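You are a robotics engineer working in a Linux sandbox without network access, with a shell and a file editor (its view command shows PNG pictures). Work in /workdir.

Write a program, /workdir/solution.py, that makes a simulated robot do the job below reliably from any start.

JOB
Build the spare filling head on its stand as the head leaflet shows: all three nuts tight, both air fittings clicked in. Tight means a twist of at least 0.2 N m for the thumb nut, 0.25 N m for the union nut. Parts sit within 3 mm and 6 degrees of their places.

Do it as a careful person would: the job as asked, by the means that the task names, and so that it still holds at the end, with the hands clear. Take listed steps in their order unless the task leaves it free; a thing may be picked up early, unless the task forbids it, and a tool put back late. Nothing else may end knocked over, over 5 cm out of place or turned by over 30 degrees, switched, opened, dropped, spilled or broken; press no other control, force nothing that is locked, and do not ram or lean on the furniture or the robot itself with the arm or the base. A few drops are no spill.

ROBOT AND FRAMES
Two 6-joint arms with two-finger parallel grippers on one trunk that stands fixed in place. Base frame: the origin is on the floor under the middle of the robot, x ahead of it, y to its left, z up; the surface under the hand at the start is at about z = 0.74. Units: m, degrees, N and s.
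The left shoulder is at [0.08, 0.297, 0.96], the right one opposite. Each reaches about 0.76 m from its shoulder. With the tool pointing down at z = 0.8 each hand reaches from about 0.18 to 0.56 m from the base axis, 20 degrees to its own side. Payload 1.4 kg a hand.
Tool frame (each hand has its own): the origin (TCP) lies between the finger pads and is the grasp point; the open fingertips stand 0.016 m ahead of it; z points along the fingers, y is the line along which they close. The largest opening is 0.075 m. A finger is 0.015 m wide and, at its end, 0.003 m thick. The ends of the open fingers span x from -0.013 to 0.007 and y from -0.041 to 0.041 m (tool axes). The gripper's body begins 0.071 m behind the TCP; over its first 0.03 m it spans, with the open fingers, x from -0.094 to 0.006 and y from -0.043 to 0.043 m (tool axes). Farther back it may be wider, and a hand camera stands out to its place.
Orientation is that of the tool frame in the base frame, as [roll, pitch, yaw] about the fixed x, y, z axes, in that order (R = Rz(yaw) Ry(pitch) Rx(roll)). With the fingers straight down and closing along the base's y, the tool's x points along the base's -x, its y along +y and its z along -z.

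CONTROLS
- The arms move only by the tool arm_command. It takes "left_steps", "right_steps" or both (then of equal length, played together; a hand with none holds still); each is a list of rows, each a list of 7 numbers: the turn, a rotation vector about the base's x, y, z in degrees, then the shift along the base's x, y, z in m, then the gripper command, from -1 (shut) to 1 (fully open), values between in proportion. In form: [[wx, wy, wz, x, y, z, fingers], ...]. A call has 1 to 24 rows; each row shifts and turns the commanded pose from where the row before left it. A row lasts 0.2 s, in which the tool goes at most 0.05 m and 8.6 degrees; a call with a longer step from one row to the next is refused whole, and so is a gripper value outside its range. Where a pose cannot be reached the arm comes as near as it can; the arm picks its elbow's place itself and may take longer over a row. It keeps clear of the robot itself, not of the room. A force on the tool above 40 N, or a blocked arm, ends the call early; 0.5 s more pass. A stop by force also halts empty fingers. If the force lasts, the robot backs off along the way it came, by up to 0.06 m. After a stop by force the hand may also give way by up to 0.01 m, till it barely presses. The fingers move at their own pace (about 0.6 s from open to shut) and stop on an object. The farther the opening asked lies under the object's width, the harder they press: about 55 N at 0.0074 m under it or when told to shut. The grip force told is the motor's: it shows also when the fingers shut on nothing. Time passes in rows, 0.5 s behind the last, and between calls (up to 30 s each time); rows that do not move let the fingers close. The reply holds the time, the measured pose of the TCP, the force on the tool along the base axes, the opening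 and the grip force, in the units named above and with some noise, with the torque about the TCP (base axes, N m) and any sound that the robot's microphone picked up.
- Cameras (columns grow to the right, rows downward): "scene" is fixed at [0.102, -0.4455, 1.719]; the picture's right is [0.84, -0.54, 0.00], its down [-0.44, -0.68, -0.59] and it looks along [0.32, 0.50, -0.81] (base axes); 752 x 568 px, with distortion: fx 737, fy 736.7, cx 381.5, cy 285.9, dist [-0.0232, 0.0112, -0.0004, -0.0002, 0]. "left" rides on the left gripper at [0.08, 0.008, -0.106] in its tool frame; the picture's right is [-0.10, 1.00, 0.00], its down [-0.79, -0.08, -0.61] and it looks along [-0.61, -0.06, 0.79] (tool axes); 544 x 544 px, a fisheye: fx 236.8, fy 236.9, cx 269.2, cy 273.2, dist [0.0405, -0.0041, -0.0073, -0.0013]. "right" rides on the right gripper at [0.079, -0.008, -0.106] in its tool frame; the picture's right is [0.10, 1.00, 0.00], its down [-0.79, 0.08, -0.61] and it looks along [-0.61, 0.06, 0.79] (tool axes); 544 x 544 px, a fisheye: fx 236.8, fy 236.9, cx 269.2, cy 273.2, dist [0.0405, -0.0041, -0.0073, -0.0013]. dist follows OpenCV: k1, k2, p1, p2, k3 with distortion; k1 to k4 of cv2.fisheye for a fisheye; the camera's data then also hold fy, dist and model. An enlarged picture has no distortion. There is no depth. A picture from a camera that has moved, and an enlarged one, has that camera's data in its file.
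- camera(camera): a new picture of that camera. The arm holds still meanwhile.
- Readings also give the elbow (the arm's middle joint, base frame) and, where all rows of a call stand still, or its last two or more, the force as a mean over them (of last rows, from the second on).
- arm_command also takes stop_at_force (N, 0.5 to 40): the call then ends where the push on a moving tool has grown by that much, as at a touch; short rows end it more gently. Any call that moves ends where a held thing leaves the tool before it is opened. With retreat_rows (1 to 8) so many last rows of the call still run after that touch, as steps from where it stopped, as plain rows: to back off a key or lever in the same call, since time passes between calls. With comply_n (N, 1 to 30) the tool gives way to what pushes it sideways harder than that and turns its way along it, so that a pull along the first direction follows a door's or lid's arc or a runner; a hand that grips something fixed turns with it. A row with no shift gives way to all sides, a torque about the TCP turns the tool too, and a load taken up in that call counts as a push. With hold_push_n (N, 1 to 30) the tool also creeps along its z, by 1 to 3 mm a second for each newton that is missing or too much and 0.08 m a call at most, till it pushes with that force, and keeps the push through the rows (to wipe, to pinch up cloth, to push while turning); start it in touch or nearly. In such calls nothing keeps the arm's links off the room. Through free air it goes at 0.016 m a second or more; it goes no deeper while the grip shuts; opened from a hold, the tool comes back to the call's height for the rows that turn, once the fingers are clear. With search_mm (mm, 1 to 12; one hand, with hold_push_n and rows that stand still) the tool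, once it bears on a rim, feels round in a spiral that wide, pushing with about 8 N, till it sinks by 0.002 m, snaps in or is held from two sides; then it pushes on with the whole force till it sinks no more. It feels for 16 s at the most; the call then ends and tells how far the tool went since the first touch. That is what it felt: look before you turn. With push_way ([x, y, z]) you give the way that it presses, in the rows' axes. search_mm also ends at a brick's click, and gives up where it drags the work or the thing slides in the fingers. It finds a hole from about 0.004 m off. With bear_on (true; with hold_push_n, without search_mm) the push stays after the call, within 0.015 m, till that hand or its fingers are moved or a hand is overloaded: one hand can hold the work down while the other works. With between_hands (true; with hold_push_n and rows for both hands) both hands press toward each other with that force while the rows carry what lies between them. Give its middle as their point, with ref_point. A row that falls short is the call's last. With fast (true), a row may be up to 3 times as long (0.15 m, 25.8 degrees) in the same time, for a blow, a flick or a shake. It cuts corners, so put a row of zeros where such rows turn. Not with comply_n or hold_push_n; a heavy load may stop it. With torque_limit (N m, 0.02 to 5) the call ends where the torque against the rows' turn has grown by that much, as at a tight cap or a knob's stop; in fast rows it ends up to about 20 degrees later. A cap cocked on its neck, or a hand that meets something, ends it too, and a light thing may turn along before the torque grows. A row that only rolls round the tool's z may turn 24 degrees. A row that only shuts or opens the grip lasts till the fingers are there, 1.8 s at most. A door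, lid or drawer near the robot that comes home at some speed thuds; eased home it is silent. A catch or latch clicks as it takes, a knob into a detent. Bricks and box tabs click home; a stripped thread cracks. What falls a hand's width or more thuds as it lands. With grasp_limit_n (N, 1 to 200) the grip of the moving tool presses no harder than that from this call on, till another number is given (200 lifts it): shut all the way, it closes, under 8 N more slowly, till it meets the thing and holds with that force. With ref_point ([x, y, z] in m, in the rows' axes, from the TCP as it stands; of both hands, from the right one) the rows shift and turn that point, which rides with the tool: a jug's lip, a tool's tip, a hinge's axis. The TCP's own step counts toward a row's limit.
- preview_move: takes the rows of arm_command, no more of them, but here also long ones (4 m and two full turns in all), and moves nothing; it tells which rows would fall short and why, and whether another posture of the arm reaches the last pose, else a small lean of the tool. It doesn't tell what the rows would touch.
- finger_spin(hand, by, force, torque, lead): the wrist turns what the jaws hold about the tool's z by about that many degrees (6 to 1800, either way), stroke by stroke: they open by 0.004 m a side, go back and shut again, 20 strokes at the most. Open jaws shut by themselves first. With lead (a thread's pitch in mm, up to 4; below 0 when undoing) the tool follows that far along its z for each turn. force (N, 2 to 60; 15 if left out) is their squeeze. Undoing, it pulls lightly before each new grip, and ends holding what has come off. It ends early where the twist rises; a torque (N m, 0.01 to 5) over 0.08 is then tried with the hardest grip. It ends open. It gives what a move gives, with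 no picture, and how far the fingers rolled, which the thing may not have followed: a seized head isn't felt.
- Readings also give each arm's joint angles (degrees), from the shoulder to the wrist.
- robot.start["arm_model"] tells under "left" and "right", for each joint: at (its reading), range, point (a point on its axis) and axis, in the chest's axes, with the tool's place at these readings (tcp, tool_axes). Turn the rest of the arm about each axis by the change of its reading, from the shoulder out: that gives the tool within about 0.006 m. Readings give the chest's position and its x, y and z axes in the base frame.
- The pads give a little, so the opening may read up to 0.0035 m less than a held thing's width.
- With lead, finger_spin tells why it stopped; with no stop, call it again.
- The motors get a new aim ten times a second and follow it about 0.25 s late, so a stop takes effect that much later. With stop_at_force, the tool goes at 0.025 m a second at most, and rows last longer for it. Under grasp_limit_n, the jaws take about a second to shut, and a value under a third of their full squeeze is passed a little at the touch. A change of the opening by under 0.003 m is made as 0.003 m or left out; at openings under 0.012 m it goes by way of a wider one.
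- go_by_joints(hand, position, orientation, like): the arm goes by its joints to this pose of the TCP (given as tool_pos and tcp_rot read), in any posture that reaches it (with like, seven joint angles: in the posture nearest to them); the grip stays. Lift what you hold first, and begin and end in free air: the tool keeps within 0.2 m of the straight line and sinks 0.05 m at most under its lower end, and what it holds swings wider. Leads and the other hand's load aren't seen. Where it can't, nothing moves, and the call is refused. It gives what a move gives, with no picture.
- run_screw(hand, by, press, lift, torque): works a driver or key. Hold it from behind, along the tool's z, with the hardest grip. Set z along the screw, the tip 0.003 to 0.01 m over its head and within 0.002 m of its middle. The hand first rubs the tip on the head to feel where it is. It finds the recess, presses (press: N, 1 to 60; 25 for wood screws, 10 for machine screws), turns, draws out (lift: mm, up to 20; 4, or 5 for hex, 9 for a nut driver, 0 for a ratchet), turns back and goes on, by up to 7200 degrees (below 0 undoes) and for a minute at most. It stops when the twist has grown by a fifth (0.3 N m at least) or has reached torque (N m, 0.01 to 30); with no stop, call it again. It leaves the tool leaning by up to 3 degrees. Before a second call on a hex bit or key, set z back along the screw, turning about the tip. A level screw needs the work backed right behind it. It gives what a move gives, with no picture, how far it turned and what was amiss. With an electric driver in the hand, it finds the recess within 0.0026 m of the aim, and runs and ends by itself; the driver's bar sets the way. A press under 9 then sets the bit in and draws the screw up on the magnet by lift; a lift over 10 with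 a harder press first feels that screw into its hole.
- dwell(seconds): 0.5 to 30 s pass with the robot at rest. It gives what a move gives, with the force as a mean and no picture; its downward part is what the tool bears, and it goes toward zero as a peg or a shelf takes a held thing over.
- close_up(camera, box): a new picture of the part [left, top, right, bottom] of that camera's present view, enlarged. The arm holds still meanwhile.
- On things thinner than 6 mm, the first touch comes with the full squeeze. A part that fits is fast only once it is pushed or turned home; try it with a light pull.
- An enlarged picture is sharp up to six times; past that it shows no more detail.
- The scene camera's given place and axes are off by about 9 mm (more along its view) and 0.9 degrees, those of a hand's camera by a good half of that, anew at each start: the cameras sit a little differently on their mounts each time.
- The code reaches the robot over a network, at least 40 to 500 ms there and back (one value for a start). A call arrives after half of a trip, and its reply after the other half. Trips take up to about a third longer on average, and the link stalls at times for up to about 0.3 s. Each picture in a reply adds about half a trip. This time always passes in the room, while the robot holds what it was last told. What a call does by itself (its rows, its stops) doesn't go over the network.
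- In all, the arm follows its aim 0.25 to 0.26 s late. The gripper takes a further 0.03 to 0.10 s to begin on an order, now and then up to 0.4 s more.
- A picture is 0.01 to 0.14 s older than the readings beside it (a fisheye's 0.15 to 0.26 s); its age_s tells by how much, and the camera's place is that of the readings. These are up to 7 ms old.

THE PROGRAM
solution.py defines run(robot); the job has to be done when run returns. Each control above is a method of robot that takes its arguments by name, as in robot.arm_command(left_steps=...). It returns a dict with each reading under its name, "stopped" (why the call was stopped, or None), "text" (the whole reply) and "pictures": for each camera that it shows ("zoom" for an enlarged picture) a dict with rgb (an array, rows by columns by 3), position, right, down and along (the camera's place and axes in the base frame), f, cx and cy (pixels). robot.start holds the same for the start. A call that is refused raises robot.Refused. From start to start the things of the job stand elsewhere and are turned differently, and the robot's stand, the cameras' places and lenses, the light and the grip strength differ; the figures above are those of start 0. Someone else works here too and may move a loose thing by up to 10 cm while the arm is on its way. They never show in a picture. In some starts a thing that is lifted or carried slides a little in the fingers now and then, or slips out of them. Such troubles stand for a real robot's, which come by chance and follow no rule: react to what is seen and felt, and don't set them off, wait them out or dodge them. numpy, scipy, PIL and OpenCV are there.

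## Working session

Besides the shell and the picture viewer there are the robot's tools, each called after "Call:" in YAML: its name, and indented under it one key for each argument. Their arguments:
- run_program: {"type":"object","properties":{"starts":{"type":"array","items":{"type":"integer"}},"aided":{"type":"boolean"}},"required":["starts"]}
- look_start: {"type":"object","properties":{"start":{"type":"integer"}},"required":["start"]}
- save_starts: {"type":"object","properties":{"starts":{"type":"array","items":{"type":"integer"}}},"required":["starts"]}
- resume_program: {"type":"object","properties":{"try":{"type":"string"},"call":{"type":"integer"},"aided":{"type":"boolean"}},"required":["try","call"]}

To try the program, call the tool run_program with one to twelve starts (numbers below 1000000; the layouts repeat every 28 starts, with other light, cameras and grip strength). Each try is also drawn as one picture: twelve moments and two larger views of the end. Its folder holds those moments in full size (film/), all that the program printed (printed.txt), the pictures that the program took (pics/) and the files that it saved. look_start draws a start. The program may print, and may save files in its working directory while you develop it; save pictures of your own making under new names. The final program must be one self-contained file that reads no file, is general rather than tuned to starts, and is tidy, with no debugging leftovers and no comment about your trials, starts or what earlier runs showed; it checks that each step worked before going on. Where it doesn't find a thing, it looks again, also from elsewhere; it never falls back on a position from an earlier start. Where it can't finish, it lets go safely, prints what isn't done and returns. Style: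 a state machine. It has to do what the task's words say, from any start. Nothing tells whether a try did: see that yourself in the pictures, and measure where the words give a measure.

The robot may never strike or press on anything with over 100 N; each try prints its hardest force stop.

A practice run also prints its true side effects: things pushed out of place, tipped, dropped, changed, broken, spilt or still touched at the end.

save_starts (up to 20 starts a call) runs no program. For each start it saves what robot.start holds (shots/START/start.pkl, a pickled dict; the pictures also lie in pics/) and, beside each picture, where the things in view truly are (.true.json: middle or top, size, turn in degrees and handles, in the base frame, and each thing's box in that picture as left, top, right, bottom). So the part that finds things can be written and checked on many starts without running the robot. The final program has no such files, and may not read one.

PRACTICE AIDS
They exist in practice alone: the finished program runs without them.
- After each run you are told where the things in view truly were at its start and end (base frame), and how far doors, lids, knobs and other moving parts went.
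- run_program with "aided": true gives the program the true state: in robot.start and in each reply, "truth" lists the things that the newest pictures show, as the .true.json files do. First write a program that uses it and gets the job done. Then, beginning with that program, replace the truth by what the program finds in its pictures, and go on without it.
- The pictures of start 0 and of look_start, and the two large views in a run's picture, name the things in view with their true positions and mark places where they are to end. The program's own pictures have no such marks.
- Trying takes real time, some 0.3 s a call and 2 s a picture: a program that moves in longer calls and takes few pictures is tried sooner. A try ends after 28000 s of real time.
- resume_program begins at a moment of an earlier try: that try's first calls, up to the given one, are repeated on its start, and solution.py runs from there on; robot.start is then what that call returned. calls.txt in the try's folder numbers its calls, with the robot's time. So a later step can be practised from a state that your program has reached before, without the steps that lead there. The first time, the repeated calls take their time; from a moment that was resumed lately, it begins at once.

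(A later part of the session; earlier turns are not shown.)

```bash
cd /workdir && cat src/k_job.py
```

```text
# --------------------------------------------------------------------------
# The state machine
# --------------------------------------------------------------------------

State = enum.Enum("State", "ORIENT SURVEY CHOOSE REACH GRASP CARRY SET_DOWN INSERT SCREW CLICK RELEASE CHECK RECOVER FINISH END")


class Job:
    """Each state is a method of the same name that returns the next state."""
    MOST_TROUBLES = 40

    def __init__(self, robot):
        self.robot, self.world = robot, World()
        ahead = hinge(2, -90 * DEG, (0.52, 0.12, 0.74))
        self.calibration = Calibration({hand: Chain(robot.start, hand) for hand in HANDS}, inv(ahead))
        self.arms = {hand: Arm(robot, hand, self.calibration) for hand in HANDS}
        self.arms["left"].mate, self.arms["right"].mate = self.arms["right"], self.arms["left"]
        self.eyes = Eyes(robot, self.arms, self.calibration, self.world)
        self.planner = Planner(self.arms, self.calibration, self.world)
        self.move, self.troubles = None, 0

    def run(self, state=State.ORIENT):
        while state is not State.END:
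            try:
                state = getattr(self, state.name.lower())()
            except (Trouble, self.robot.Refused) as trouble:
                print(f"{state.name}: {trouble}")
                self.troubles += 1
                state = State.RECOVER if self.troubles < self.MOST_TROUBLES else State.FINISH

    @property
    def arm(self):
        return self.move.arm

    @property
    def part(self):
        return self.move.part

    # ---- getting about

    def facing(self, arm, target, out, height, tilt, aside=0.0, twist=0.0):
        """The posture with the tool so far out from the shoulder toward a target."""
        turn = bearing(target - arm.foot)
        return arm.solve(pose(arm.foot + heading(turn + aside) * out + EZ * height, leaning(turn + twist, tilt)))

    def apart(self, arm, q, mate_q):
        mate = arm.mate
        return clearance(*arm_balls(arm.frames(q[None]), OPEN), arm_bodies(mate.frames(mate_q), mate.opening), 0.1)[0]

    def travel(self, arm, q, pace=1.0):
        mate = arm.mate
        parked = abs(mate.q - PARK)[1:].max() < 5 * DEG or mate.part is not None
        way = self.planner.route(arm, q) if parked or self.apart(arm, q, mate.q) > 30 * MM else None
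        for who in ([arm] if parked else [mate, arm]):
            retreat = self.planner.route(who, PARK) if way is None else None
            if retreat:
                who.glide(retreat)
                way = self.planner.route(arm, q)
        if way is None:
            raise Trouble(f"no free way for the {arm.hand} arm")
        arm.glide(way, pace)

    def shift(self, arm, vector, pace=0.4):
        arm.glide(arm.line(shifted(arm.T, vector)), pace, free=False)

    def post_watcher(self):
        """Brings the idle hand to where its camera sees the part's place from the side."""
        arm, part, mate = self.arm, self.part, self.arm.mate
        lift = EZ * (part.kind.gates[0] - part.kind.drop + 4 * MM)
        working = arm.solve(shifted(self.move.place, lift))
        ghost = Body(part.shape, shifted(self.move.place, lift) @ arm.hold)
        bodies = self.world.bodies(part)

        def merit(q):
            if mate.chain.room(q) < 4 * DEG or min(self.apart(mate, q, at) for at in (working, arm.q)) < 35 * MM:
                return 0
            if self.planner.slack(mate, q[None], mate.opening, bodies, 30 * MM)[0] < 20 * MM:
                return 0
            view = self.eyes.view(mate.hand, postures={arm.hand: working, mate.hand: q})
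            points = apply(ghost.T, part.kind.points)
            sideways = abs(unit(ghost.middle - view.eye) @ self.move.place[:3, 1])
            return self.eyes.visible(view, points, bodies).mean() * (0.3 + sideways) / (0.2 + norm(ghost.middle - view.eye))

        posts = [self.facing(mate, ghost.middle, out, height, 50 * DEG, aside * DEG) for out in (0.27, 0.33, 0.4)
                 for height in (0.18, 0.24, 0.3) for aside in (-18, 0, 18)]
        best = max(posts, key=merit)
        if merit(best) > 1.25 * merit(mate.q):
            mate.grip = OPEN
            self.travel(mate, best)

    # ---- looking

    def look(self, part):
        """Enlarged, registered views of a part at the stand from the cameras that can see it."""
        points = apply(part.T, part.kind.points)
        low, high = points.min(0) - 18 * MM, points.max(0) + [18 * MM, 18 * MM, 0]
        region = np.array(box(*zip(low - EZ * 20 * MM, high)))
        views = []
        for camera in (*HANDS, "scene"):
            if self.eyes.visible(self.eyes.view(camera), points, self.world.bodies(part)).mean() > 0.1:
                view = self.eyes.zoom(camera, region)
                if self.eyes.register([view], part):
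                    views.append(view)
        return views

    def measure(self, part, shift, turn):
        """Corrects the pose of a part at the stand, expected within a shift and a turn."""
        views = self.look(part)
        match = Match(views, [part], self.world.bodies()).fit(np.diag([shift] * 3 + [turn] * 3))
        if match.support < 0.3:
            raise Trouble(f"the {part.kind.name} is not seen where it should be")
        part.T = match.M @ part.T
        if self.arm.part is part:
            self.arm.carry(part)

    def eye_on(self, arm, part, spread):
        """Corrects the pose of a part by one hand's own picture; tells if it was there."""
        view = self.eyes.zoom(arm.hand, part.middle + unit(part.shape.corners - part.shape.middle) * (part.shape.radius + 20 * MM))
        match = Match([view], [part], self.world.bodies()).fit(spread)
        if match.support > 0.33:
            part.T = match.M @ part.T
        return match.support > 0.33

    # ---- states

    def clear_scene(self):
        """Folds the arms out of the scene camera's view."""
        side = View(self.eyes.first["scene"]).eye[1]
        for arm in self.arms.values():
            swivel = math.copysign(88 * DEG, side) * (side * arm.chain.foot[1] > 0)
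            if abs(arm.q - PARK)[1:].max() > 5 * DEG:
                self.travel(arm, PARK)
            if abs(arm.q[0] - swivel) > 5 * DEG:
                arm.glide([PARK + np.eye(6)[0] * swivel])

    def sight_from_above(self):
        self.clear_scene()
        cells = self.world.grid(30 * MM).reshape(-1, 3) + EZ * 20 * MM
        views = [self.eyes.take("scene")] + self.eyes.tiles("scene", cells, 2.5, 7)
        if self.eyes.register(views):
            self.eyes.scene = views[0].T
            return views
        return None

    def sight_of(self, target):
        """Views of the table round a target from the nearer hand, or None."""
        arm = min(self.arms.values(), key=lambda arm: norm(arm.foot - target))
        away = norm(arm.foot - target)
        tilt = np.interp(away, [0.2, 0.6], [0, 32]) * DEG
        for height in (0.25, 0.29, 0.33):
            q = self.facing(arm, target, np.interp(away, [0.2, 0.6], [0.22, 0.41]), height, tilt)
            if arm.chain.room(q) > 3 * DEG and self.planner.slack(arm, q[None], OPEN, self.world.bodies(), 0.1)[0] > 15 * MM:
                self.travel(arm, q)
                cells = self.world.grid(25 * MM).reshape(-1, 3) + EZ * 20 * MM
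                whole = self.eyes.take(arm.hand)
                views = [whole] + self.eyes.tiles(arm.hand, cells[np.linalg.norm(cells - target, axis=1) < 0.26], 3.2, 4)
                return views if self.eyes.register(views) else None
        return None

    def orient(self):
        for arm in self.arms.values():
            arm.retake()
            arm.grip = 30 * MM
            arm.glide([PARK])
        self.clear_scene()
        self.eyes.find_bench()
        for hand, arm in self.arms.items():
            far = min(norm(arm.foot) - 0.03, 0.52)
            arm.glide([PARK, self.facing(arm, np.zeros(3), np.clip(far - 0.1, 0.3, 0.42), 0.23, 20 * DEG)])
            self.eyes.find_mount(hand)
            self.eyes.register([self.eyes.take(hand)])
            for out, height, tilt, twist in ((0.33, 0.18, 0, 55), (far, 0.17, 40, 0), (0.33, 0.18, 10, -55), (0.33, 0.22, 55, 0)):
                self.travel(arm, self.facing(arm, np.zeros(3), out, height, tilt * DEG, twist=twist * DEG))
                self.eyes.register([self.eyes.take(hand), self.eyes.zoom(hand, STAND.corners)])
            arm.grip = OPEN
            self.travel(arm, PARK)
        return State.SURVEY

    def choose(self):
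        part = next((part for part in self.world.parts if not part.done), None)
        if part is None:
            return State.FINISH
        if part.T is None:
            return State.SURVEY
        self.move = None
        for loose in self.world.loose() if part.shape in (DISH, PLATE) else ():
            if self.move is None and loose is not part and not loose.handled and self.planner.in_the_way(loose):
                self.move = self.planner.stage(loose)
        self.move = self.move or self.planner.plan(part)
        if self.move is None:
            raise Trouble(f"no way to take the {part.kind.name}")
        return State.REACH

    def grasp_pose(self):
        """The tool's pose on the part; at a lying part the fingertips stay just off what it lies on."""
        T = self.part.T @ self.move.grip
        sunk = self.part.floor(self.part.T) - apply(T, both_fingers(self.move.width)[:, :3])[:, 2].min()
        return shifted(T, EZ * max(0, sunk + 0.3 * MM) * (abs(self.part.T[2, 2]) < 0.9))

    def reach(self):
        arm, part = self.arm, self.part
        arm.grip = self.move.opening
        self.travel(arm, arm.solve(shifted(self.grasp_pose(), EZ * HOVER)))
        if not self.eye_on(arm, part, np.diag([3 * MM, 3 * MM, 1.5 * MM, 0.4 * DEG, 0.4 * DEG, 1.5 * DEG])):
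            part.T = None
            raise Trouble(f"the {part.kind.name} is not where it was")
        return State.GRASP

    def grasp(self):
        arm, part, move = self.arm, self.part, self.move
        T = self.grasp_pose()
        arm.glide([arm.solve(shifted(T, EZ * lift)) for lift in (18 * MM, 1.5 * MM)], 0.25)
        arm.settle(T, PAD, across=1.5 * MM)
        self.eye_on(arm, part, np.diag([1.5 * MM] * 3 + [0.3 * DEG] * 3))
        arm.settle(self.grasp_pose(), PAD, across=1.2 * MM)
        arm.fingers(0, part.kind.squeeze)
        arm.relax()
        part.handled += 1
        arm.carry(part)
        arm.hold[1, 3] -= apply(arm.hold, move.grip[:3, 3])[1]
        self.shift(arm, EZ * HOVER, 0.25)
        if not -4.5 * MM < arm.opening - move.width < 3 * MM:
            raise Trouble(f"the fingers are {arm.opening / MM:.0f} mm apart on the {part.kind.name}")
        return State.CARRY

    def carry(self):
        arm, part, move = self.arm, self.part, self.move
        lift = self.planner.entry(part) if move.final else HOVER
        goal = part.kind.nearest(shifted(move.goal, EZ * lift), move.place @ arm.hold)
        self.travel(arm, arm.solve(goal @ inv(arm.hold)), 0.8)
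        return State.INSERT if move.final else State.SET_DOWN

    def tool_for(self, goal, lift=0.0):
        return self.part.kind.nearest(shifted(goal, EZ * lift), self.part.T) @ inv(self.arm.hold)

    def set_down(self):
        arm, part = self.arm, self.part
        self.eye_on(arm, part, np.diag([2 * MM] * 3 + [2 * DEG] * 3))
        arm.carry(part)
        arm.press(arm.line(self.tool_for(self.move.goal, -1.5 * MM)), PAD, 1.5, pace=0.2)
        return State.RELEASE

    def align(self, gate):
        """Brings the part just over a gate, so that a dip of the shoulder lands it in the middle."""
        arm, part = self.arm, self.part
        nose, over = EZ * part.kind.nose, 5 * MM
        for attempt in range(6):
            point = apply(arm.hold, nose)
            way = arm.jacobian(arm.q, point)[:3, 1]
            way = unit(way * np.sign(way[2]))
            goal = shifted(self.tool_for(part.seat, gate), way * over)
            miss = apply(goal, point) - apply(arm.T, point)
            if attempt and norm(np.cross(miss, way)) < (0.55 + 0.1 * attempt) * MM and abs(miss @ way) < 4 * MM:
                return
            if norm(miss) > 8 * MM or miss[2] > over - MM:
                arm.glide(arm.line(shifted(goal, EZ * 2 * MM)), 0.25, free=miss[2] < 0)
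            arm.settle(goal, point, way, 0.45 * MM, 2.5 * MM, part.kind.turn, tries=10, sink=over - 0.5 * MM)
            self.measure(part, 1 * MM, 1 * DEG)

    def height(self):
        return self.part.T[2, 3] - self.part.seat[2, 3]

    def insert(self):
        arm, part, kind = self.arm, self.part, self.part.kind
        self.post_watcher()
        self.measure(part, 2.5 * MM, 2 * DEG)
        for gate in kind.gates:
            depth = max(gate - (3.7 if kind.click else 5) * MM, kind.drop)
            for attempt in range(5):
                self.align(gate)
                point = apply(arm.hold, EZ * kind.nose)
                dip = np.eye(6)[1] * (depth - self.height()) / arm.jacobian(arm.q, point)[2, 1]
                goal = arm.q + dip
                for force, shake in ((1, 0), (3, 0.6 * DEG), (5, 1.6 * DEG)):
                    if self.height() > depth + 2.2 * MM:
                        arm.press([goal], point, force, shake, 2, pace=0.15)
                if self.height() <= depth + 2.2 * MM:
                    break
                self.shift(arm, EZ * (gate + 5 * MM - self.height()))
            else:
                raise Trouble(f"the {kind.name} does not go in")
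        for force, shake in ((2, 0), (5, 0.6 * DEG), (8, 1.6 * DEG)):
            if self.height() > kind.drop + kind.thread + MM:
                arm.press(arm.line(self.tool_for(part.seat, kind.drop + kind.thread)), point, force, shake, 2)
        return State.CLICK if kind.click else State.RELEASE

    def screw(self):
        """Runs a nut down in long strokes, and proves it in short ones with a grip that slips at a safe torque."""
        part, kind, move = self.part, self.part.kind, self.move
        arm, opening, tools, easiest = self.planner.sweep(part)
        move.arm, arm.grip = arm, opening
        point, left, resisted = inv(tools[0])[:3, 3], self.height(), False
        self.travel(arm, arm.solve(shifted(part.seat @ tools[0], EZ * (left + HOVER))))
        arm.glide(arm.line(shifted(part.seat @ tools[0], EZ * left)), 0.25)
        while not part.firm:
            if left < -2 * kind.pitch:
                raise Trouble(f"the {kind.name} does not come tight")
            proving = resisted or left < -kind.pitch
            first, last = (easiest - 3, easiest) if proving else (0, len(tools) - 1)
            postures = arm.solve(shifted(part.seat, EZ * max(left, 0)) @ tools)
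            at = abs(postures - arm.q).sum(1).argmin()
            if at != first:
                arm.glide(list(postures[np.linspace(at, first, abs(at - first) + 1, dtype=int)[1:]]))
            arm.fingers(0, (0.85 + 0.5 * (left < -1.3 * kind.pitch)) / move.width + 3)
            try:
                limit = {} if proving else {"torque_limit": 0.2}
                torque = arm.stroke(postures[first:last + 1], point, 4, 0.4 if proving else 1, **limit)
                part.firm, resisted = proving and torque > kind.torque + 0.12, proving and torque > 0.15
            except Stop:
                resisted = True
            left -= kind.pitch * max(abs(postures - arm.q).sum(1).argmin() - first, 2) / 36
            arm.relax()
            arm.fingers(opening)
        self.shift(arm, EZ * HOVER, 0.25)
        return State.CHECK

    def click(self):
        arm, part = self.arm, self.part
        for force in (12, 20, 28, 34):
            arm.press([arm.solve(shifted(arm.T, -EZ * max(self.height(), MM)))], arm.hold[:3, 3], force, 0.5 * DEG)
            part.firm = "click" in arm.reply["text"]
            arm.relax()
            self.measure(part, 1.5 * MM, 2 * DEG)
            if part.firm:
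                return State.RELEASE
        raise Trouble(f"the {part.kind.name} does not click in")

    def release(self):
        arm = self.arm
        arm.relax()
        arm.carry(None)
        arm.fingers(self.move.width + 11 * MM)
        self.shift(arm, EZ * HOVER, 0.25)
        if self.move.final:
            return State.CHECK
        self.part.T = shifted(self.part.kind.nearest(self.move.goal, self.part.T), gap(self.move.goal, self.part.T)[0] * [1, 1, 0])
        return State.CHOOSE

    def check(self):
        part = self.part
        part.T = part.kind.nearest(shifted(part.seat, EZ * part.kind.thread * (not part.firm)), part.T)
        self.measure(part, 1.5 * MM, 1 * DEG)
        part.seated, part.done = True, part.firm
        return State.CHOOSE if part.firm else State.SCREW

    def recover(self):
        arm, part = self.arm, self.part
        if arm.part and arm.opening > max(self.move.width - 6 * MM, 0.8 * MM):
            return State.FINISH
        if arm.part:
            arm.carry(None)
            part.T = None
        self.travel(arm, PARK)
        return State.CHOOSE

    def finish(self):
        for arm in self.arms.values():
            way = self.planner.route(arm, PARK)
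            if way:
                arm.glide(way)
        return State.END


def run(robot):
    Job(robot).run()
```

```bash
cd /workdir && cat dev/lib.py dev/fake.py dev/sv.py dev/exp1.py dev/exp2.py dev/exp_survey.py dev/mk.sh dev/spy.py dev/spy_job.py
```

```text
import sys,pickle,glob,json,time,os
sys.path[:0]=['/workdir/dev']
for _f in sorted(glob.glob('/workdir/src/*.py')): exec(compile(open(_f).read(),_f,'exec'))
from plot import panel,grid
np.set_printoptions(precision=2,suppress=True,linewidth=220)
def start(s): return pickle.load(open(f'/workdir/shots/{s}/start.pkl','rb'))
def truth(s):
    seen={}
    for c in ('scene','left','right'):
        for t in json.load(open(f'/workdir/shots/{s%28}/pics/000_{c}.true.json'))['things']: seen[(t['name'],tuple(t['centre']))]=t
    return list(seen.values())
def overlay(view,bodies,scale=1,crop=None,others=None,spacing=4,size=None):
    im=view.rgb; o=np.zeros(2)
    if crop is not None:
        px=view.pixels(apply(crop.T,crop.shape.corners)); c=(px.min(0)+px.max(0))/2; r=int((px.max(0)-px.min(0)).max()/2*1.05+4)
        o=np.rint(c-r); im=cv2.warpAffine(im,np.float32([[1,0,-o[0]],[0,1,-o[1]]]),(2*r,2*r))
    if size: scale=size/im.shape[1]
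    im=cv2.resize(im,None,fx=scale,fy=scale,interpolation=cv2.INTER_CUBIC)
    for k,b in enumerate(bodies):
        s=view.edges(b,bodies if others is None else others,spacing)
        if not len(s): continue
        for p in (view.draw(b.T,s)[1]-o+0.5)*scale-0.5:
            x,y=np.rint(p).astype(int)
            if 0<=x<im.shape[1] and 0<=y<im.shape[0]: im[y,x]=[(0,255,0),(255,0,255),(0,255,255),(255,60,0)][k%4]
    return im
if os.path.exists('/workdir/dev/p.png'): os.remove('/workdir/dev/p.png')
def silhouette(view,bodies,im=None,step=2):
    im=(255*(view.rgb/255)**0.7).astype(np.uint8) if im is None else im
    h,w=view.rgb.shape[:2]; px=np.stack(np.meshgrid(np.arange(0,w,step),np.arange(0,h,step)),-1)
    which=cast(bodies,view.eye,view.rays(px.reshape(-1,2)))[2].reshape(px.shape[:2])
    e=(which!=np.roll(which,1,0))|(which!=np.roll(which,1,1))
    im[px[e][:,1],px[e][:,0]]=(0,255,0); return im
def stand_of(s):
    g=[t for t in truth(s) if 'gasket' in t['name']][0]['centre']; o=np.round((np.array(g[:2])+[.16,.29]-[.015,.02])/.05)*.05+[.015,.02]
    return pose([*o,.74],rot(-EZ*90*DEG))
def load(d):
    out=[]
    with open(f'/workdir/{d}/log.pkl' if not d.startswith('/') else d+'/log.pkl','rb') as f:
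        while True:
            try: out.append(pickle.load(f))
            except Exception: return out
def unpack(p):
    v=View.__new__(View); v.rgb=cv2.imdecode(p['png'],1); v.lens=Lens.__new__(Lens); vars(v.lens).update(p['lens']); v.told,v.T,v.camera,v.screens=p['told'],p['T'],p['camera'],[]
    return v
def unpack_all(item):
    vs=[unpack(p) for p in item[1]]
    for v in vs:
        for h,(q,o,F) in item[2].items(): v.screens+=arm_bodies(F,o,h!=v.camera)
    return vs
from lib import *
def true_pose(kind,t,W):
    R=rot(EZ*t['yaw']*DEG)@rot(EY*t['tilt']*DEG)
    return W@pose(np.array(t['centre'])-R@kind.shape.middle,R)
class FakeRobot:
    def __init__(s,n): s.start=start(n)
def setup(s):
    robot=FakeRobot(s); W=inv(stand_of(s)); cal=Calibration({h:Chain(robot.start,h) for h in HANDS},W)
    arms={h:Arm(robot,h,cal) for h in HANDS}; world=World(); Tr=truth(s)
    for a in arms.values(): a.q=PARK
    arms['left'].mate,arms['right'].mate=arms['right'],arms['left']
    B={0:(-73,147,-2.5),1:(-25,115,0),2:(-74,159,-2),3:(-4,164,-4),4:(-9,156,2),5:(-48,119,4),6:(-39,171,-11),7:(42,162,3),8:(16,166,-13),9:(-55,161,-8),10:(58,166,0),11:(62,165,14),12:(-25,145,-2),13:(51,144,-3),14:(-8,143,9),15:(-1,142,-2),16:(-35,173,-8),17:(-9,157,-9),18:(79,123,-3),19:(-26,144,8)}[s]
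    world.leaflet.T=hinge(2,B[2]*DEG,(B[0]*MM,B[1]*MM,0))
    for p in world.parts:
        t=next((t for t in Tr if t['name']==p.kind.name),None)
        if t: Tr.remove(t); p.T=true_pose(p.kind,t,W)
    return robot,cal,arms,world
from fake import *
RUNS={int(d.split('start')[1]):d[9:] for d in sorted(glob.glob('/workdir/runs/01[12]_*'))}
def survey_data(s):
    L=load(RUNS[s]); groups=[unpack_all(x) for x in L if x[0]=='views']
    world=World(); world.leaflet.T=[x for x in L if x[0]=='leaflet'][0][1]
    return world,groups
def survey(self):
    Tr = []
    for c in ('scene', 'left', 'right'):
        self.eyes.take(c); Tr += _things()
    for p in self.world.parts:
        for t in Tr:
            if p.T is None and t['name'] == p.kind.name and all(norm(o.middle - apply(_TRUTH['W'], t['centre'])) > 0.012 for o in self.world.parts if o.T is not None):
                R = rot(EZ * t['yaw'] * DEG) @ rot(EY * t['tilt'] * DEG); print('found', t)
                p.T = _TRUTH['W'] @ pose(np.array(t['centre']) - R @ p.shape.middle, R)
    if next(p for p in self.world.parts if not p.done).T is None: return State.FINISH
    return State.CHOOSE
Job.survey = survey
Job.click = lambda self: State.END
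@spy(Job, 'check')
def _(orig, self):
    try: return orig(self)
    except Trouble as t:
        print('IGNORED', t); p = self.part; p.seated, p.done = True, p.firm
        return State.CHOOSE if p.firm else State.SCREW
def survey(self):
    def keep(views):
        print(views and [round(v.lens.focus[0]) for v in views])
        if views: dump('views', [pack(v) for v in views], {h: (a.q, a.opening, a.frames()) for h, a in self.arms.items()}, True)
    dump('leaflet', self.world.leaflet.T)
    keep(self.sight_from_above())
    for x, y in ((-300, 90), (-300, -170), (-40, -170), (-40, 70), (200, 70), (200, -170), (420, -170), (420, 90)):
        keep(self.sight_of(np.array([x, y, 0]) * MM))
    print('|'.join(_LAST['reg']))
    return State.FINISH
Job.survey = survey
#!/bin/bash
# usage: mk.sh [extra files]; RES=runs/NNN_startS/ck/N.pkl
cd /workdir; cat src/*.py dev/spy.py dev/spy_job.py "$@" > solution.py; echo "RESUME='/workdir/$RES'" >> solution.py; python -c "compile(open('solution.py').read(),'s','exec')"


# ---- dev instrumentation ----
import pickle, time, os, traceback
np.set_printoptions(precision=2, suppress=True, linewidth=220)
cv2.setNumThreads(1)
LOG = open('log.pkl', 'wb')
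def dump(*item):
    pickle.dump(item, LOG); LOG.flush()
_OUT = open('dev.txt', 'w'); say = print
def print(*a): say(*a, file=_OUT, flush=True)
def slim(reply): return {k: v for k, v in reply.items() if k not in ('truth', 'pictures')}
def spy(cls, name):
    def deco(f):
        orig = getattr(cls, name)
        setattr(cls, name, lambda self, *a, **k: f(orig, self, *a, **k))
    return deco
@spy(Arm, 'send')
def _(orig, self, aims, **k):
    import sys
    q0, aim0 = self.q, self.aim
    try: return orig(self, aims, **k)
    finally: dump('send', sys._getframe(2).f_code.co_name, self.hand, q0, aim0, np.array(aims), self.q, slim(self.reply), self.part and self.part.kind.name, k)
@spy(Arm, 'glide')
def _(orig, self, postures, *a, **k):
    q0 = self.q; d = self.drag.copy()
    orig(self, postures, *a, **k); dump('glide', self.hand, q0, np.array(postures), self.q, d, a, k, self.part and self.part.kind.name)
@spy(Arm, 'nudge')
def _(orig, self, step):
    q0 = self.q; d = self.kick.copy()
    orig(self, step); dump('nudge', self.hand, q0, step, self.q, d, self.part and self.part.kind.name)
@spy(Arm, 'settle')
def _(orig, self, goal, point, *a, **k):
    t0 = self.reply['t']; e0 = apply(goal, point) - apply(self.T, point)
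    ok = orig(self, goal, point, *a, **k)
    print('   settle', self.hand, ok, e0 / MM, '->', (apply(goal, point) - apply(self.T, point)) / MM, gap(self.T, goal)[1] / DEG, '%.1fs' % (self.reply['t'] - t0)); return ok
def pack(v): return dict(png=cv2.imencode('.png', v.rgb)[1], lens=vars(v.lens), told=v.told, T=v.T, camera=v.camera)


def _overlay(view, bodies, others, size=400):
    s = size / view.rgb.shape[0]; im = cv2.resize((255 * (view.rgb / 255) ** 0.8).astype(np.uint8), None, fx=s, fy=s, interpolation=cv2.INTER_AREA)
    for b, c in bodies:
        e = view.edges(b, others, 7)
        if len(e):
            p = np.rint((view.draw(b.T, e)[1] + 0.5) * s - 0.5).astype(int); im[p[:, 1].clip(0, im.shape[0] - 1), p[:, 0].clip(0, im.shape[1] - 1)] = c
    return im
_N = [0]; _CALLS = [0]; _TRUTH = {}
os.makedirs('ov', exist_ok=True)
def _save(job, views, part, tag):
    _N[0] += 1
    if views: cv2.imwrite('ov/%03d.jpg' % _N[0], np.hstack([_overlay(v, [(b, (255, 0, 255)) for b in job.world.fixed(part)] + [(part, (0, 255, 0))] * (part.T is not None), job.world.bodies()) for v in views])[..., ::-1], [cv2.IMWRITE_JPEG_QUALITY, 93, cv2.IMWRITE_JPEG_SAMPLING_FACTOR, cv2.IMWRITE_JPEG_SAMPLING_FACTOR_444])
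    dump('views', [pack(v) for v in views], {h: (a.q, a.opening, a.frames()) for h, a in job.arms.items()}, tag, _N[0], job.world.parts.index(part), [(p.T, p.seated) for p in job.world.parts])
    return '#%d' % _N[0]
class _Robot:
    def __init__(s, r): s._r = r; s.start = r.start; s.Refused = r.Refused
    def __getattr__(s, n):
        if n.startswith('_'): raise AttributeError(n)
        def f(**k):
            _CALLS[0] += 1; r = getattr(s._r, n)(**k)
            if r.get('truth'): _TRUTH['now'] = r['truth']
            odd = {a: b for a, b in r.items() if not a.startswith(('left_', 'right_', 'chest', 'left joints', 'right joints')) and a not in ('t', 'text', 'pictures', 'truth') and not a.startswith(('stopped in', 'stops so')) and b}
            if odd: print('   !!', _CALLS[0], odd)
            if 't' in r: _TRUTH['t'] = r['t']
            return r
        return f
def _things():
    t = _TRUTH.get('now') or []
    return t['things'] if isinstance(t, dict) else t
def _true(job, part):
    if 'W' not in _TRUTH or part.T is None: return ''
    c = [(apply(_TRUTH['W'], t['centre']) - part.middle, t) for t in _things() if t['name'] == part.kind.name]
    if not c: return ''
    d, t = min(c, key=lambda x: norm(x[0])); return 'true-est %s tilt %s yaw %.0f foot %.0f' % ((d / MM).round(1), t['tilt'], t['yaw'], t['foot_top_z'][0] * 1000 - 740)
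_LAST = {}
@spy(Match, 'fit')
def _(orig, self, spread):
    _LAST['match'] = orig(self, spread); return _LAST['match']
@spy(Eyes, 'register')
def _(orig, self, views, *a):
    ok = orig(self, views, *a); m = _LAST['match']
    _LAST.setdefault('reg', []).append('%s%s %.2f/%d %.1fmm %.1f°' % (views[0].camera[0], '' if ok else '(NO)', m.support, m.count, norm(m.twist[:3]) / MM, norm(m.twist[3:]) / DEG)); return ok
@spy(Job, 'measure')
def _(orig, self, part, *a, **k):
    _LAST['reg'] = []
    try: return orig(self, part, *a, **k)
    finally:
        m = _LAST['match']; d, w = gap(part.kind.nearest(part.seat, part.T), part.T)
        print('  measure', _save(self, m.views, part, 'measure'), '|'.join(_LAST['reg']), 'sup %.2f/%d' % (m.support, m.count), 'moved', m.twist[:3] / MM, m.twist[3:] / DEG, 'off', d / MM, w / DEG, _true(self, part))
@spy(Job, 'eye_on')
def _(orig, self, arm, part, *a):
    ok = orig(self, arm, part, *a); m = _LAST['match']
    print('  eye_on', _save(self, m.views, part, 'eye'), ok, 'sup %.2f/%d' % (m.support, m.count), m.twist[:3] / MM, m.twist[3:] / DEG, _true(self, part)); return ok
@spy(Arm, 'press')
def _(orig, self, postures, point, *a, **k):
    orig(self, postures, point, *a, **k); p = self.part
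    print('   press', np.array(a[:1]), np.array(a[1:2]) / DEG, 'F', self.reply[self.hand + '_wrist_force'], *(('off', (p.T[:3, 3] - p.seat[:3, 3]) / MM, gap(p.kind.nearest(p.seat, p.T), p.T)[1] / DEG, _true(None, p)) if p else (apply(self.T, point) / MM,)))
@spy(Arm, 'fingers')
def _(orig, self, *a):
    orig(self, *a); print('   fingers', np.array(a), '%.1f' % (self.opening / MM), self.reply[self.hand + '_grasp_force'])
@spy(Arm, 'stroke')
def _(orig, self, postures, *a, **k):
    r = np.nan
    try: r = orig(self, postures, *a, **k); return r
    finally: print('   stroke %s %.2f' % (self.hand[0], r), '%d/%d' % (abs(postures - self.q).sum(1).argmin(), len(postures) - 1), 'M', self.reply[self.hand + '_moment'][2], _true(_LAST['job'], _LAST['job'].part).split(']')[-1])
class _Pickler(pickle.Pickler):
    def persistent_id(self, o):
        if isinstance(o, _Robot): return 'robot'
        if isinstance(o, Kind): return 'k%d' % [s[0] for s in STEPS].index(o)
        if isinstance(o, Shape): return 's' + next(n for n, v in globals().items() if v is o)
        if isinstance(o, View): return 'none'
def _wrap_state(name):
    @spy(Job, name)
    def _(orig, self):
        m = self.move
        print(name.upper(), 'call', _CALLS[0], 't', _TRUTH.get('t'), 'cpu %.0f' % time.process_time(), *((m.part.kind.name, m.arm.hand, 'final' if m.final else 'stage %s' % (m.goal[:3, 3] / MM).round(), 'cost %.1f' % m.cost, 'tilt %.0f' % (math.acos(np.clip(-m.place[2, 2], -1, 1)) / DEG)) if name == 'reach' else ()))
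        os.makedirs('ck', exist_ok=True)
        with open('ck/%d.pkl' % _CALLS[0], 'wb') as f: _Pickler(f).dump((name, _flat(self), _TRUTH))
        return orig(self)
def _flat(job):
    P = job.world.parts; m = job.move
    return dict(job={k: v for k, v in vars(job).items() if isinstance(v, (int, float, bool, np.ndarray))},
                cal={k: v for k, v in vars(job.calibration).items() if k != 'chains'},
                arms={h: ({k: v for k, v in vars(a).items() if k not in ('robot', 'calibration', 'chain', 'part', 'reply', 'mate')}, a.part and P.index(a.part)) for h, a in job.arms.items()},
                eyes=(job.eyes.mounts, job.eyes.scene), leaflet=job.world.leaflet.T,
                parts=[{k: v for k, v in vars(p).items() if k not in ('kind', 'shape', 'host', 'drawn')} for p in P],
                move=m and {**vars(m), 'part': P.index(m.part), 'arm': m.arm.hand})
def _restore(robot, path):
    name, d, tr = pickle.load(open(path, 'rb')); _TRUTH.update(tr); now = robot.start
    robot.start = pickle.load(open(os.path.dirname(os.path.dirname(path)) + '/start.pkl', 'rb')); job = Job(robot); P = job.world.parts
    vars(job).update(d['job']); vars(job.calibration).update(d['cal']); job.eyes.mounts, job.eyes.scene = d['eyes']; job.world.leaflet.T = d['leaflet']
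    for p, v in zip(P, d['parts']): vars(p).update(v)
    for h, (v, i) in d['arms'].items(): vars(job.arms[h]).update(v); job.arms[h].part = None if i is None else P[i]; job.arms[h].commanded = v.get('commanded', job.arms[h].chain.tool(v['aim']))
    if d['move']: job.move = Move(**{**d['move'], 'part': P[d['move']['part']], 'arm': job.arms[d['move']['arm']]})
    for a in job.arms.values(): a.reply = now if 't' in now else a.reply
    _CALLS[0] = int(os.path.basename(path)[:-4]); return job, State[name.upper()]
def run(robot):
    robot = _Robot(robot)
    for st in State:
        if hasattr(Job, st.name.lower()): _wrap_state(st.name.lower())
    if robot.start.get('t') == 0:
        job, state = Job(robot), State.ORIENT
        _TRUTH['now'] = robot.start.get('truth')
        g = [t for t in _things() if 'gasket' in t['name']]
        if g: _TRUTH['W'] = inv(hinge(2, -90 * DEG, [*(np.round((np.array(g[0]['centre'][:2]) + [.145, .27]) / .05) * .05 + [.015, .02]), .74]))
    else:
        job, state = _restore(robot, RESUME)
    pickle.dump(robot.start, open('start.pkl', 'wb'))
    _LAST['job'] = job
    try: job.run(state)
    except Exception: print(traceback.format_exc()); say(traceback.format_exc()[-600:])
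    say('done', sum(p.done for p in job.world.parts), 'troubles', job.troubles, 'cpu %.0f' % time.process_time())
```

```bash
cd /workdir && sed -i 's/01\[12\]_\*/019_*/' dev/sv.py && for s in 1 7 16; do cat runs/019_start$s/dev.txt | cut -c1-900; done; cat dev/plot.py; cat dev/show.sh
```

```text
ORIENT call 0 t None cpu 0
SURVEY call 41 t 64.8 cpu 2
[636, 1584, 1572, 1576, 1572]
[237, 557, 248, 127]
[237, 611, 258, 515]
[237, 631, 260, 487, 504]
[237, 419, 251, 127]
[237, 582, 413, 411, 127]
[237, 638, 408, 542, 127]
[237, 633, 467, 511]
[237, 584, 258, 212, 562]
l 0.62/829 9.0mm 2.7°|l 0.65/1471 1.1mm 0.5°|l 0.59/1325 2.3mm 0.2°|l 0.56/1330 0.3mm 0.5°|l 0.52/1157 0.9mm 0.3°|r 0.58/646 11.8mm 6.5°|r 0.57/1538 1.9mm 0.5°|r 0.53/1399 2.8mm 0.6°|r 0.51/1627 2.5mm 0.4°|r 0.53/1660 2.8mm 0.5°|s 0.59/3996 1.4mm 0.1°|l 0.59/1914 0.6mm 0.6°|l 0.62/1823 2.0mm 0.7°|l 0.61/2805 1.1mm 0.2°|l 0.63/2177 0.9mm 0.1°|r 0.59/2428 2.2mm 0.4°|r 0.54/2042 2.4mm 0.4°|r 0.38/1368 4.8mm 1.3°|r 0.46/1319 3.7mm 1.0°
FINISH call 91 t 100.9 cpu 4
ORIENT call 0 t None cpu 0
SURVEY call 41 t 69.9 cpu 2
[627, 1562, 1552, 1554, 1548, 1558]
[237, 591, 261, 228, 556]
[237, 640, 408, 465]
[237, 626, 261, 523, 455]
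[237, 502, 257, 246, 482]
[237, 512, 424, 258, 127]
[237, 612, 556, 249, 430]
None
None
l 0.63/844 23.5mm 1.3°|l 0.65/1528 1.7mm 0.3°|l 0.61/1387 1.2mm 0.4°|l 0.61/1357 0.7mm 0.4°|l 0.55/1163 0.7mm 0.3°|r 0.65/689 4.5mm 1.6°|r 0.63/1528 3.3mm 0.4°|r 0.70/1361 2.9mm 0.7°|r 0.60/1484 1.9mm 0.2°|r 0.63/1695 2.0mm 0.6°|s 0.62/3719 1.0mm 0.0°|l 0.64/1881 1.1mm 0.7°|l 0.67/1905 0.9mm 0.7°|l 0.61/2829 1.6mm 0.4°|l 0.61/2919 0.6mm 0.2°|r 0.66/2156 2.0mm 0.5°|r 0.67/1936 1.4mm 0.5°|r(NO) 0.24/1257 2.3mm 0.9°|r(NO) 0.25/1240 1.2mm 1.1°
FINISH call 95 t 115.9 cpu 4
ORIENT call 0 t None cpu 0
SURVEY call 41 t 69.6 cpu 2
[598, 1489, 1485, 1482, 1481, 1484]
[237, 551, 261, 223, 510]
[237, 626, 448, 557]
[237, 611, 262, 586, 127]
[237, 487, 251, 263, 127]
[237, 543, 264, 254, 127]
[237, 615, 257, 544, 127]
None
[237, 531, 265, 376, 127]
l 0.61/840 28.9mm 3.5°|l 0.55/1094 2.3mm 0.5°|l 0.54/1328 2.0mm 0.4°|l 0.55/1533 1.3mm 0.3°|l 0.50/1487 2.3mm 0.4°|r 0.56/665 4.7mm 3.2°|r 0.55/1557 1.4mm 0.5°|r 0.62/1489 2.1mm 0.6°|r 0.47/1380 3.5mm 0.7°|r 0.50/1685 2.3mm 0.5°|s 0.58/4650 6.6mm 0.6°|l 0.62/2085 0.8mm 0.8°|l 0.58/2060 2.4mm 0.7°|l 0.51/2958 0.2mm 0.3°|l 0.55/2851 1.4mm 0.3°|r 0.56/2260 2.5mm 0.2°|r 0.53/2073 1.5mm 0.2°|r(NO) 0.25/1430 2.9mm 0.9°|r 0.44/1340 2.6mm 0.5°
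FINISH call 94 t 110.4 cpu 4
import numpy as np, cv2
COL=[(200,0,0),(0,140,0),(0,0,220),(200,120,0),(150,0,150),(0,150,150),(90,90,90)]
def panel(series,title='',w=420,h=260,line=True):
    im=np.full((h,w,3),255,np.uint8)
    xs=np.concatenate([np.asarray(s[0],float) for s in series]);ys=np.concatenate([np.asarray(s[1],float) for s in series])
    x0,x1,y0,y1=xs.min(),xs.max()+1e-9,ys.min(),ys.max()+1e-9
    f=lambda x,y:(int(45+(x-x0)/(x1-x0)*(w-55)),int(h-20-(y-y0)/(y1-y0)*(h-40)))
    for t in np.linspace(0,1,5):
        y=y0+t*(y1-y0);x=x0+t*(x1-x0)
        cv2.line(im,f(x0,y),f(x1,y),(225,)*3);cv2.putText(im,f'{y:.3g}',(0,f(x0,y)[1]+4),0,0.36,(0,0,0))
        cv2.line(im,f(x,y0),f(x,y1),(225,)*3);cv2.putText(im,f'{x:.3g}',(f(x,y0)[0]-16,h-5),0,0.36,(0,0,0))
    for k,s in enumerate(series):
        P=[f(x,y) for x,y in zip(s[0],s[1])]
        if line: cv2.polylines(im,[np.array(P)],False,COL[k%7],1,cv2.LINE_AA)
        for p in P: cv2.circle(im,p,1 if line else 2,COL[k%7],-1)
    cv2.putText(im,title,(50,13),0,0.45,(0,0,0))
    return im
def grid(ims,cols,path=None):
    h=max(i.shape[0] for i in ims);w=max(i.shape[1] for i in ims)
    rows=(len(ims)+cols-1)//cols
    out=np.zeros((rows*h,cols*w,3),np.uint8)
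    for k,i in enumerate(ims):
        if i.ndim==2: i=np.dstack([i]*3)
        out[k//cols*h:k//cols*h+i.shape[0],k%cols*w:k%cols*w+i.shape[1]]=i
    if path: cv2.imwrite(path,out[...,::-1])
    return out
#!/bin/bash
# usage: show.sh RUN [from-call [to-call]]
awk -v a=${2:-0} -v b=${3:-999999} '/^[A-Z_]+ call /{c=$3} c>=a && c<=b' /workdir/runs/$1/dev.txt | grep -v "^found\|fingers \[0.0[0-9]\]\|settle" | sed -e 's/  */ /g; s/\[ /[/g; s/ \]/]/g; s/; the commanded pose is now the measured one//; s/mm [0-9.]*°//g' | sed -E 's/([0-9]\.[0-9])[0-9]([] ])/\1\2/g' | cut -c1-${W:-230}
```

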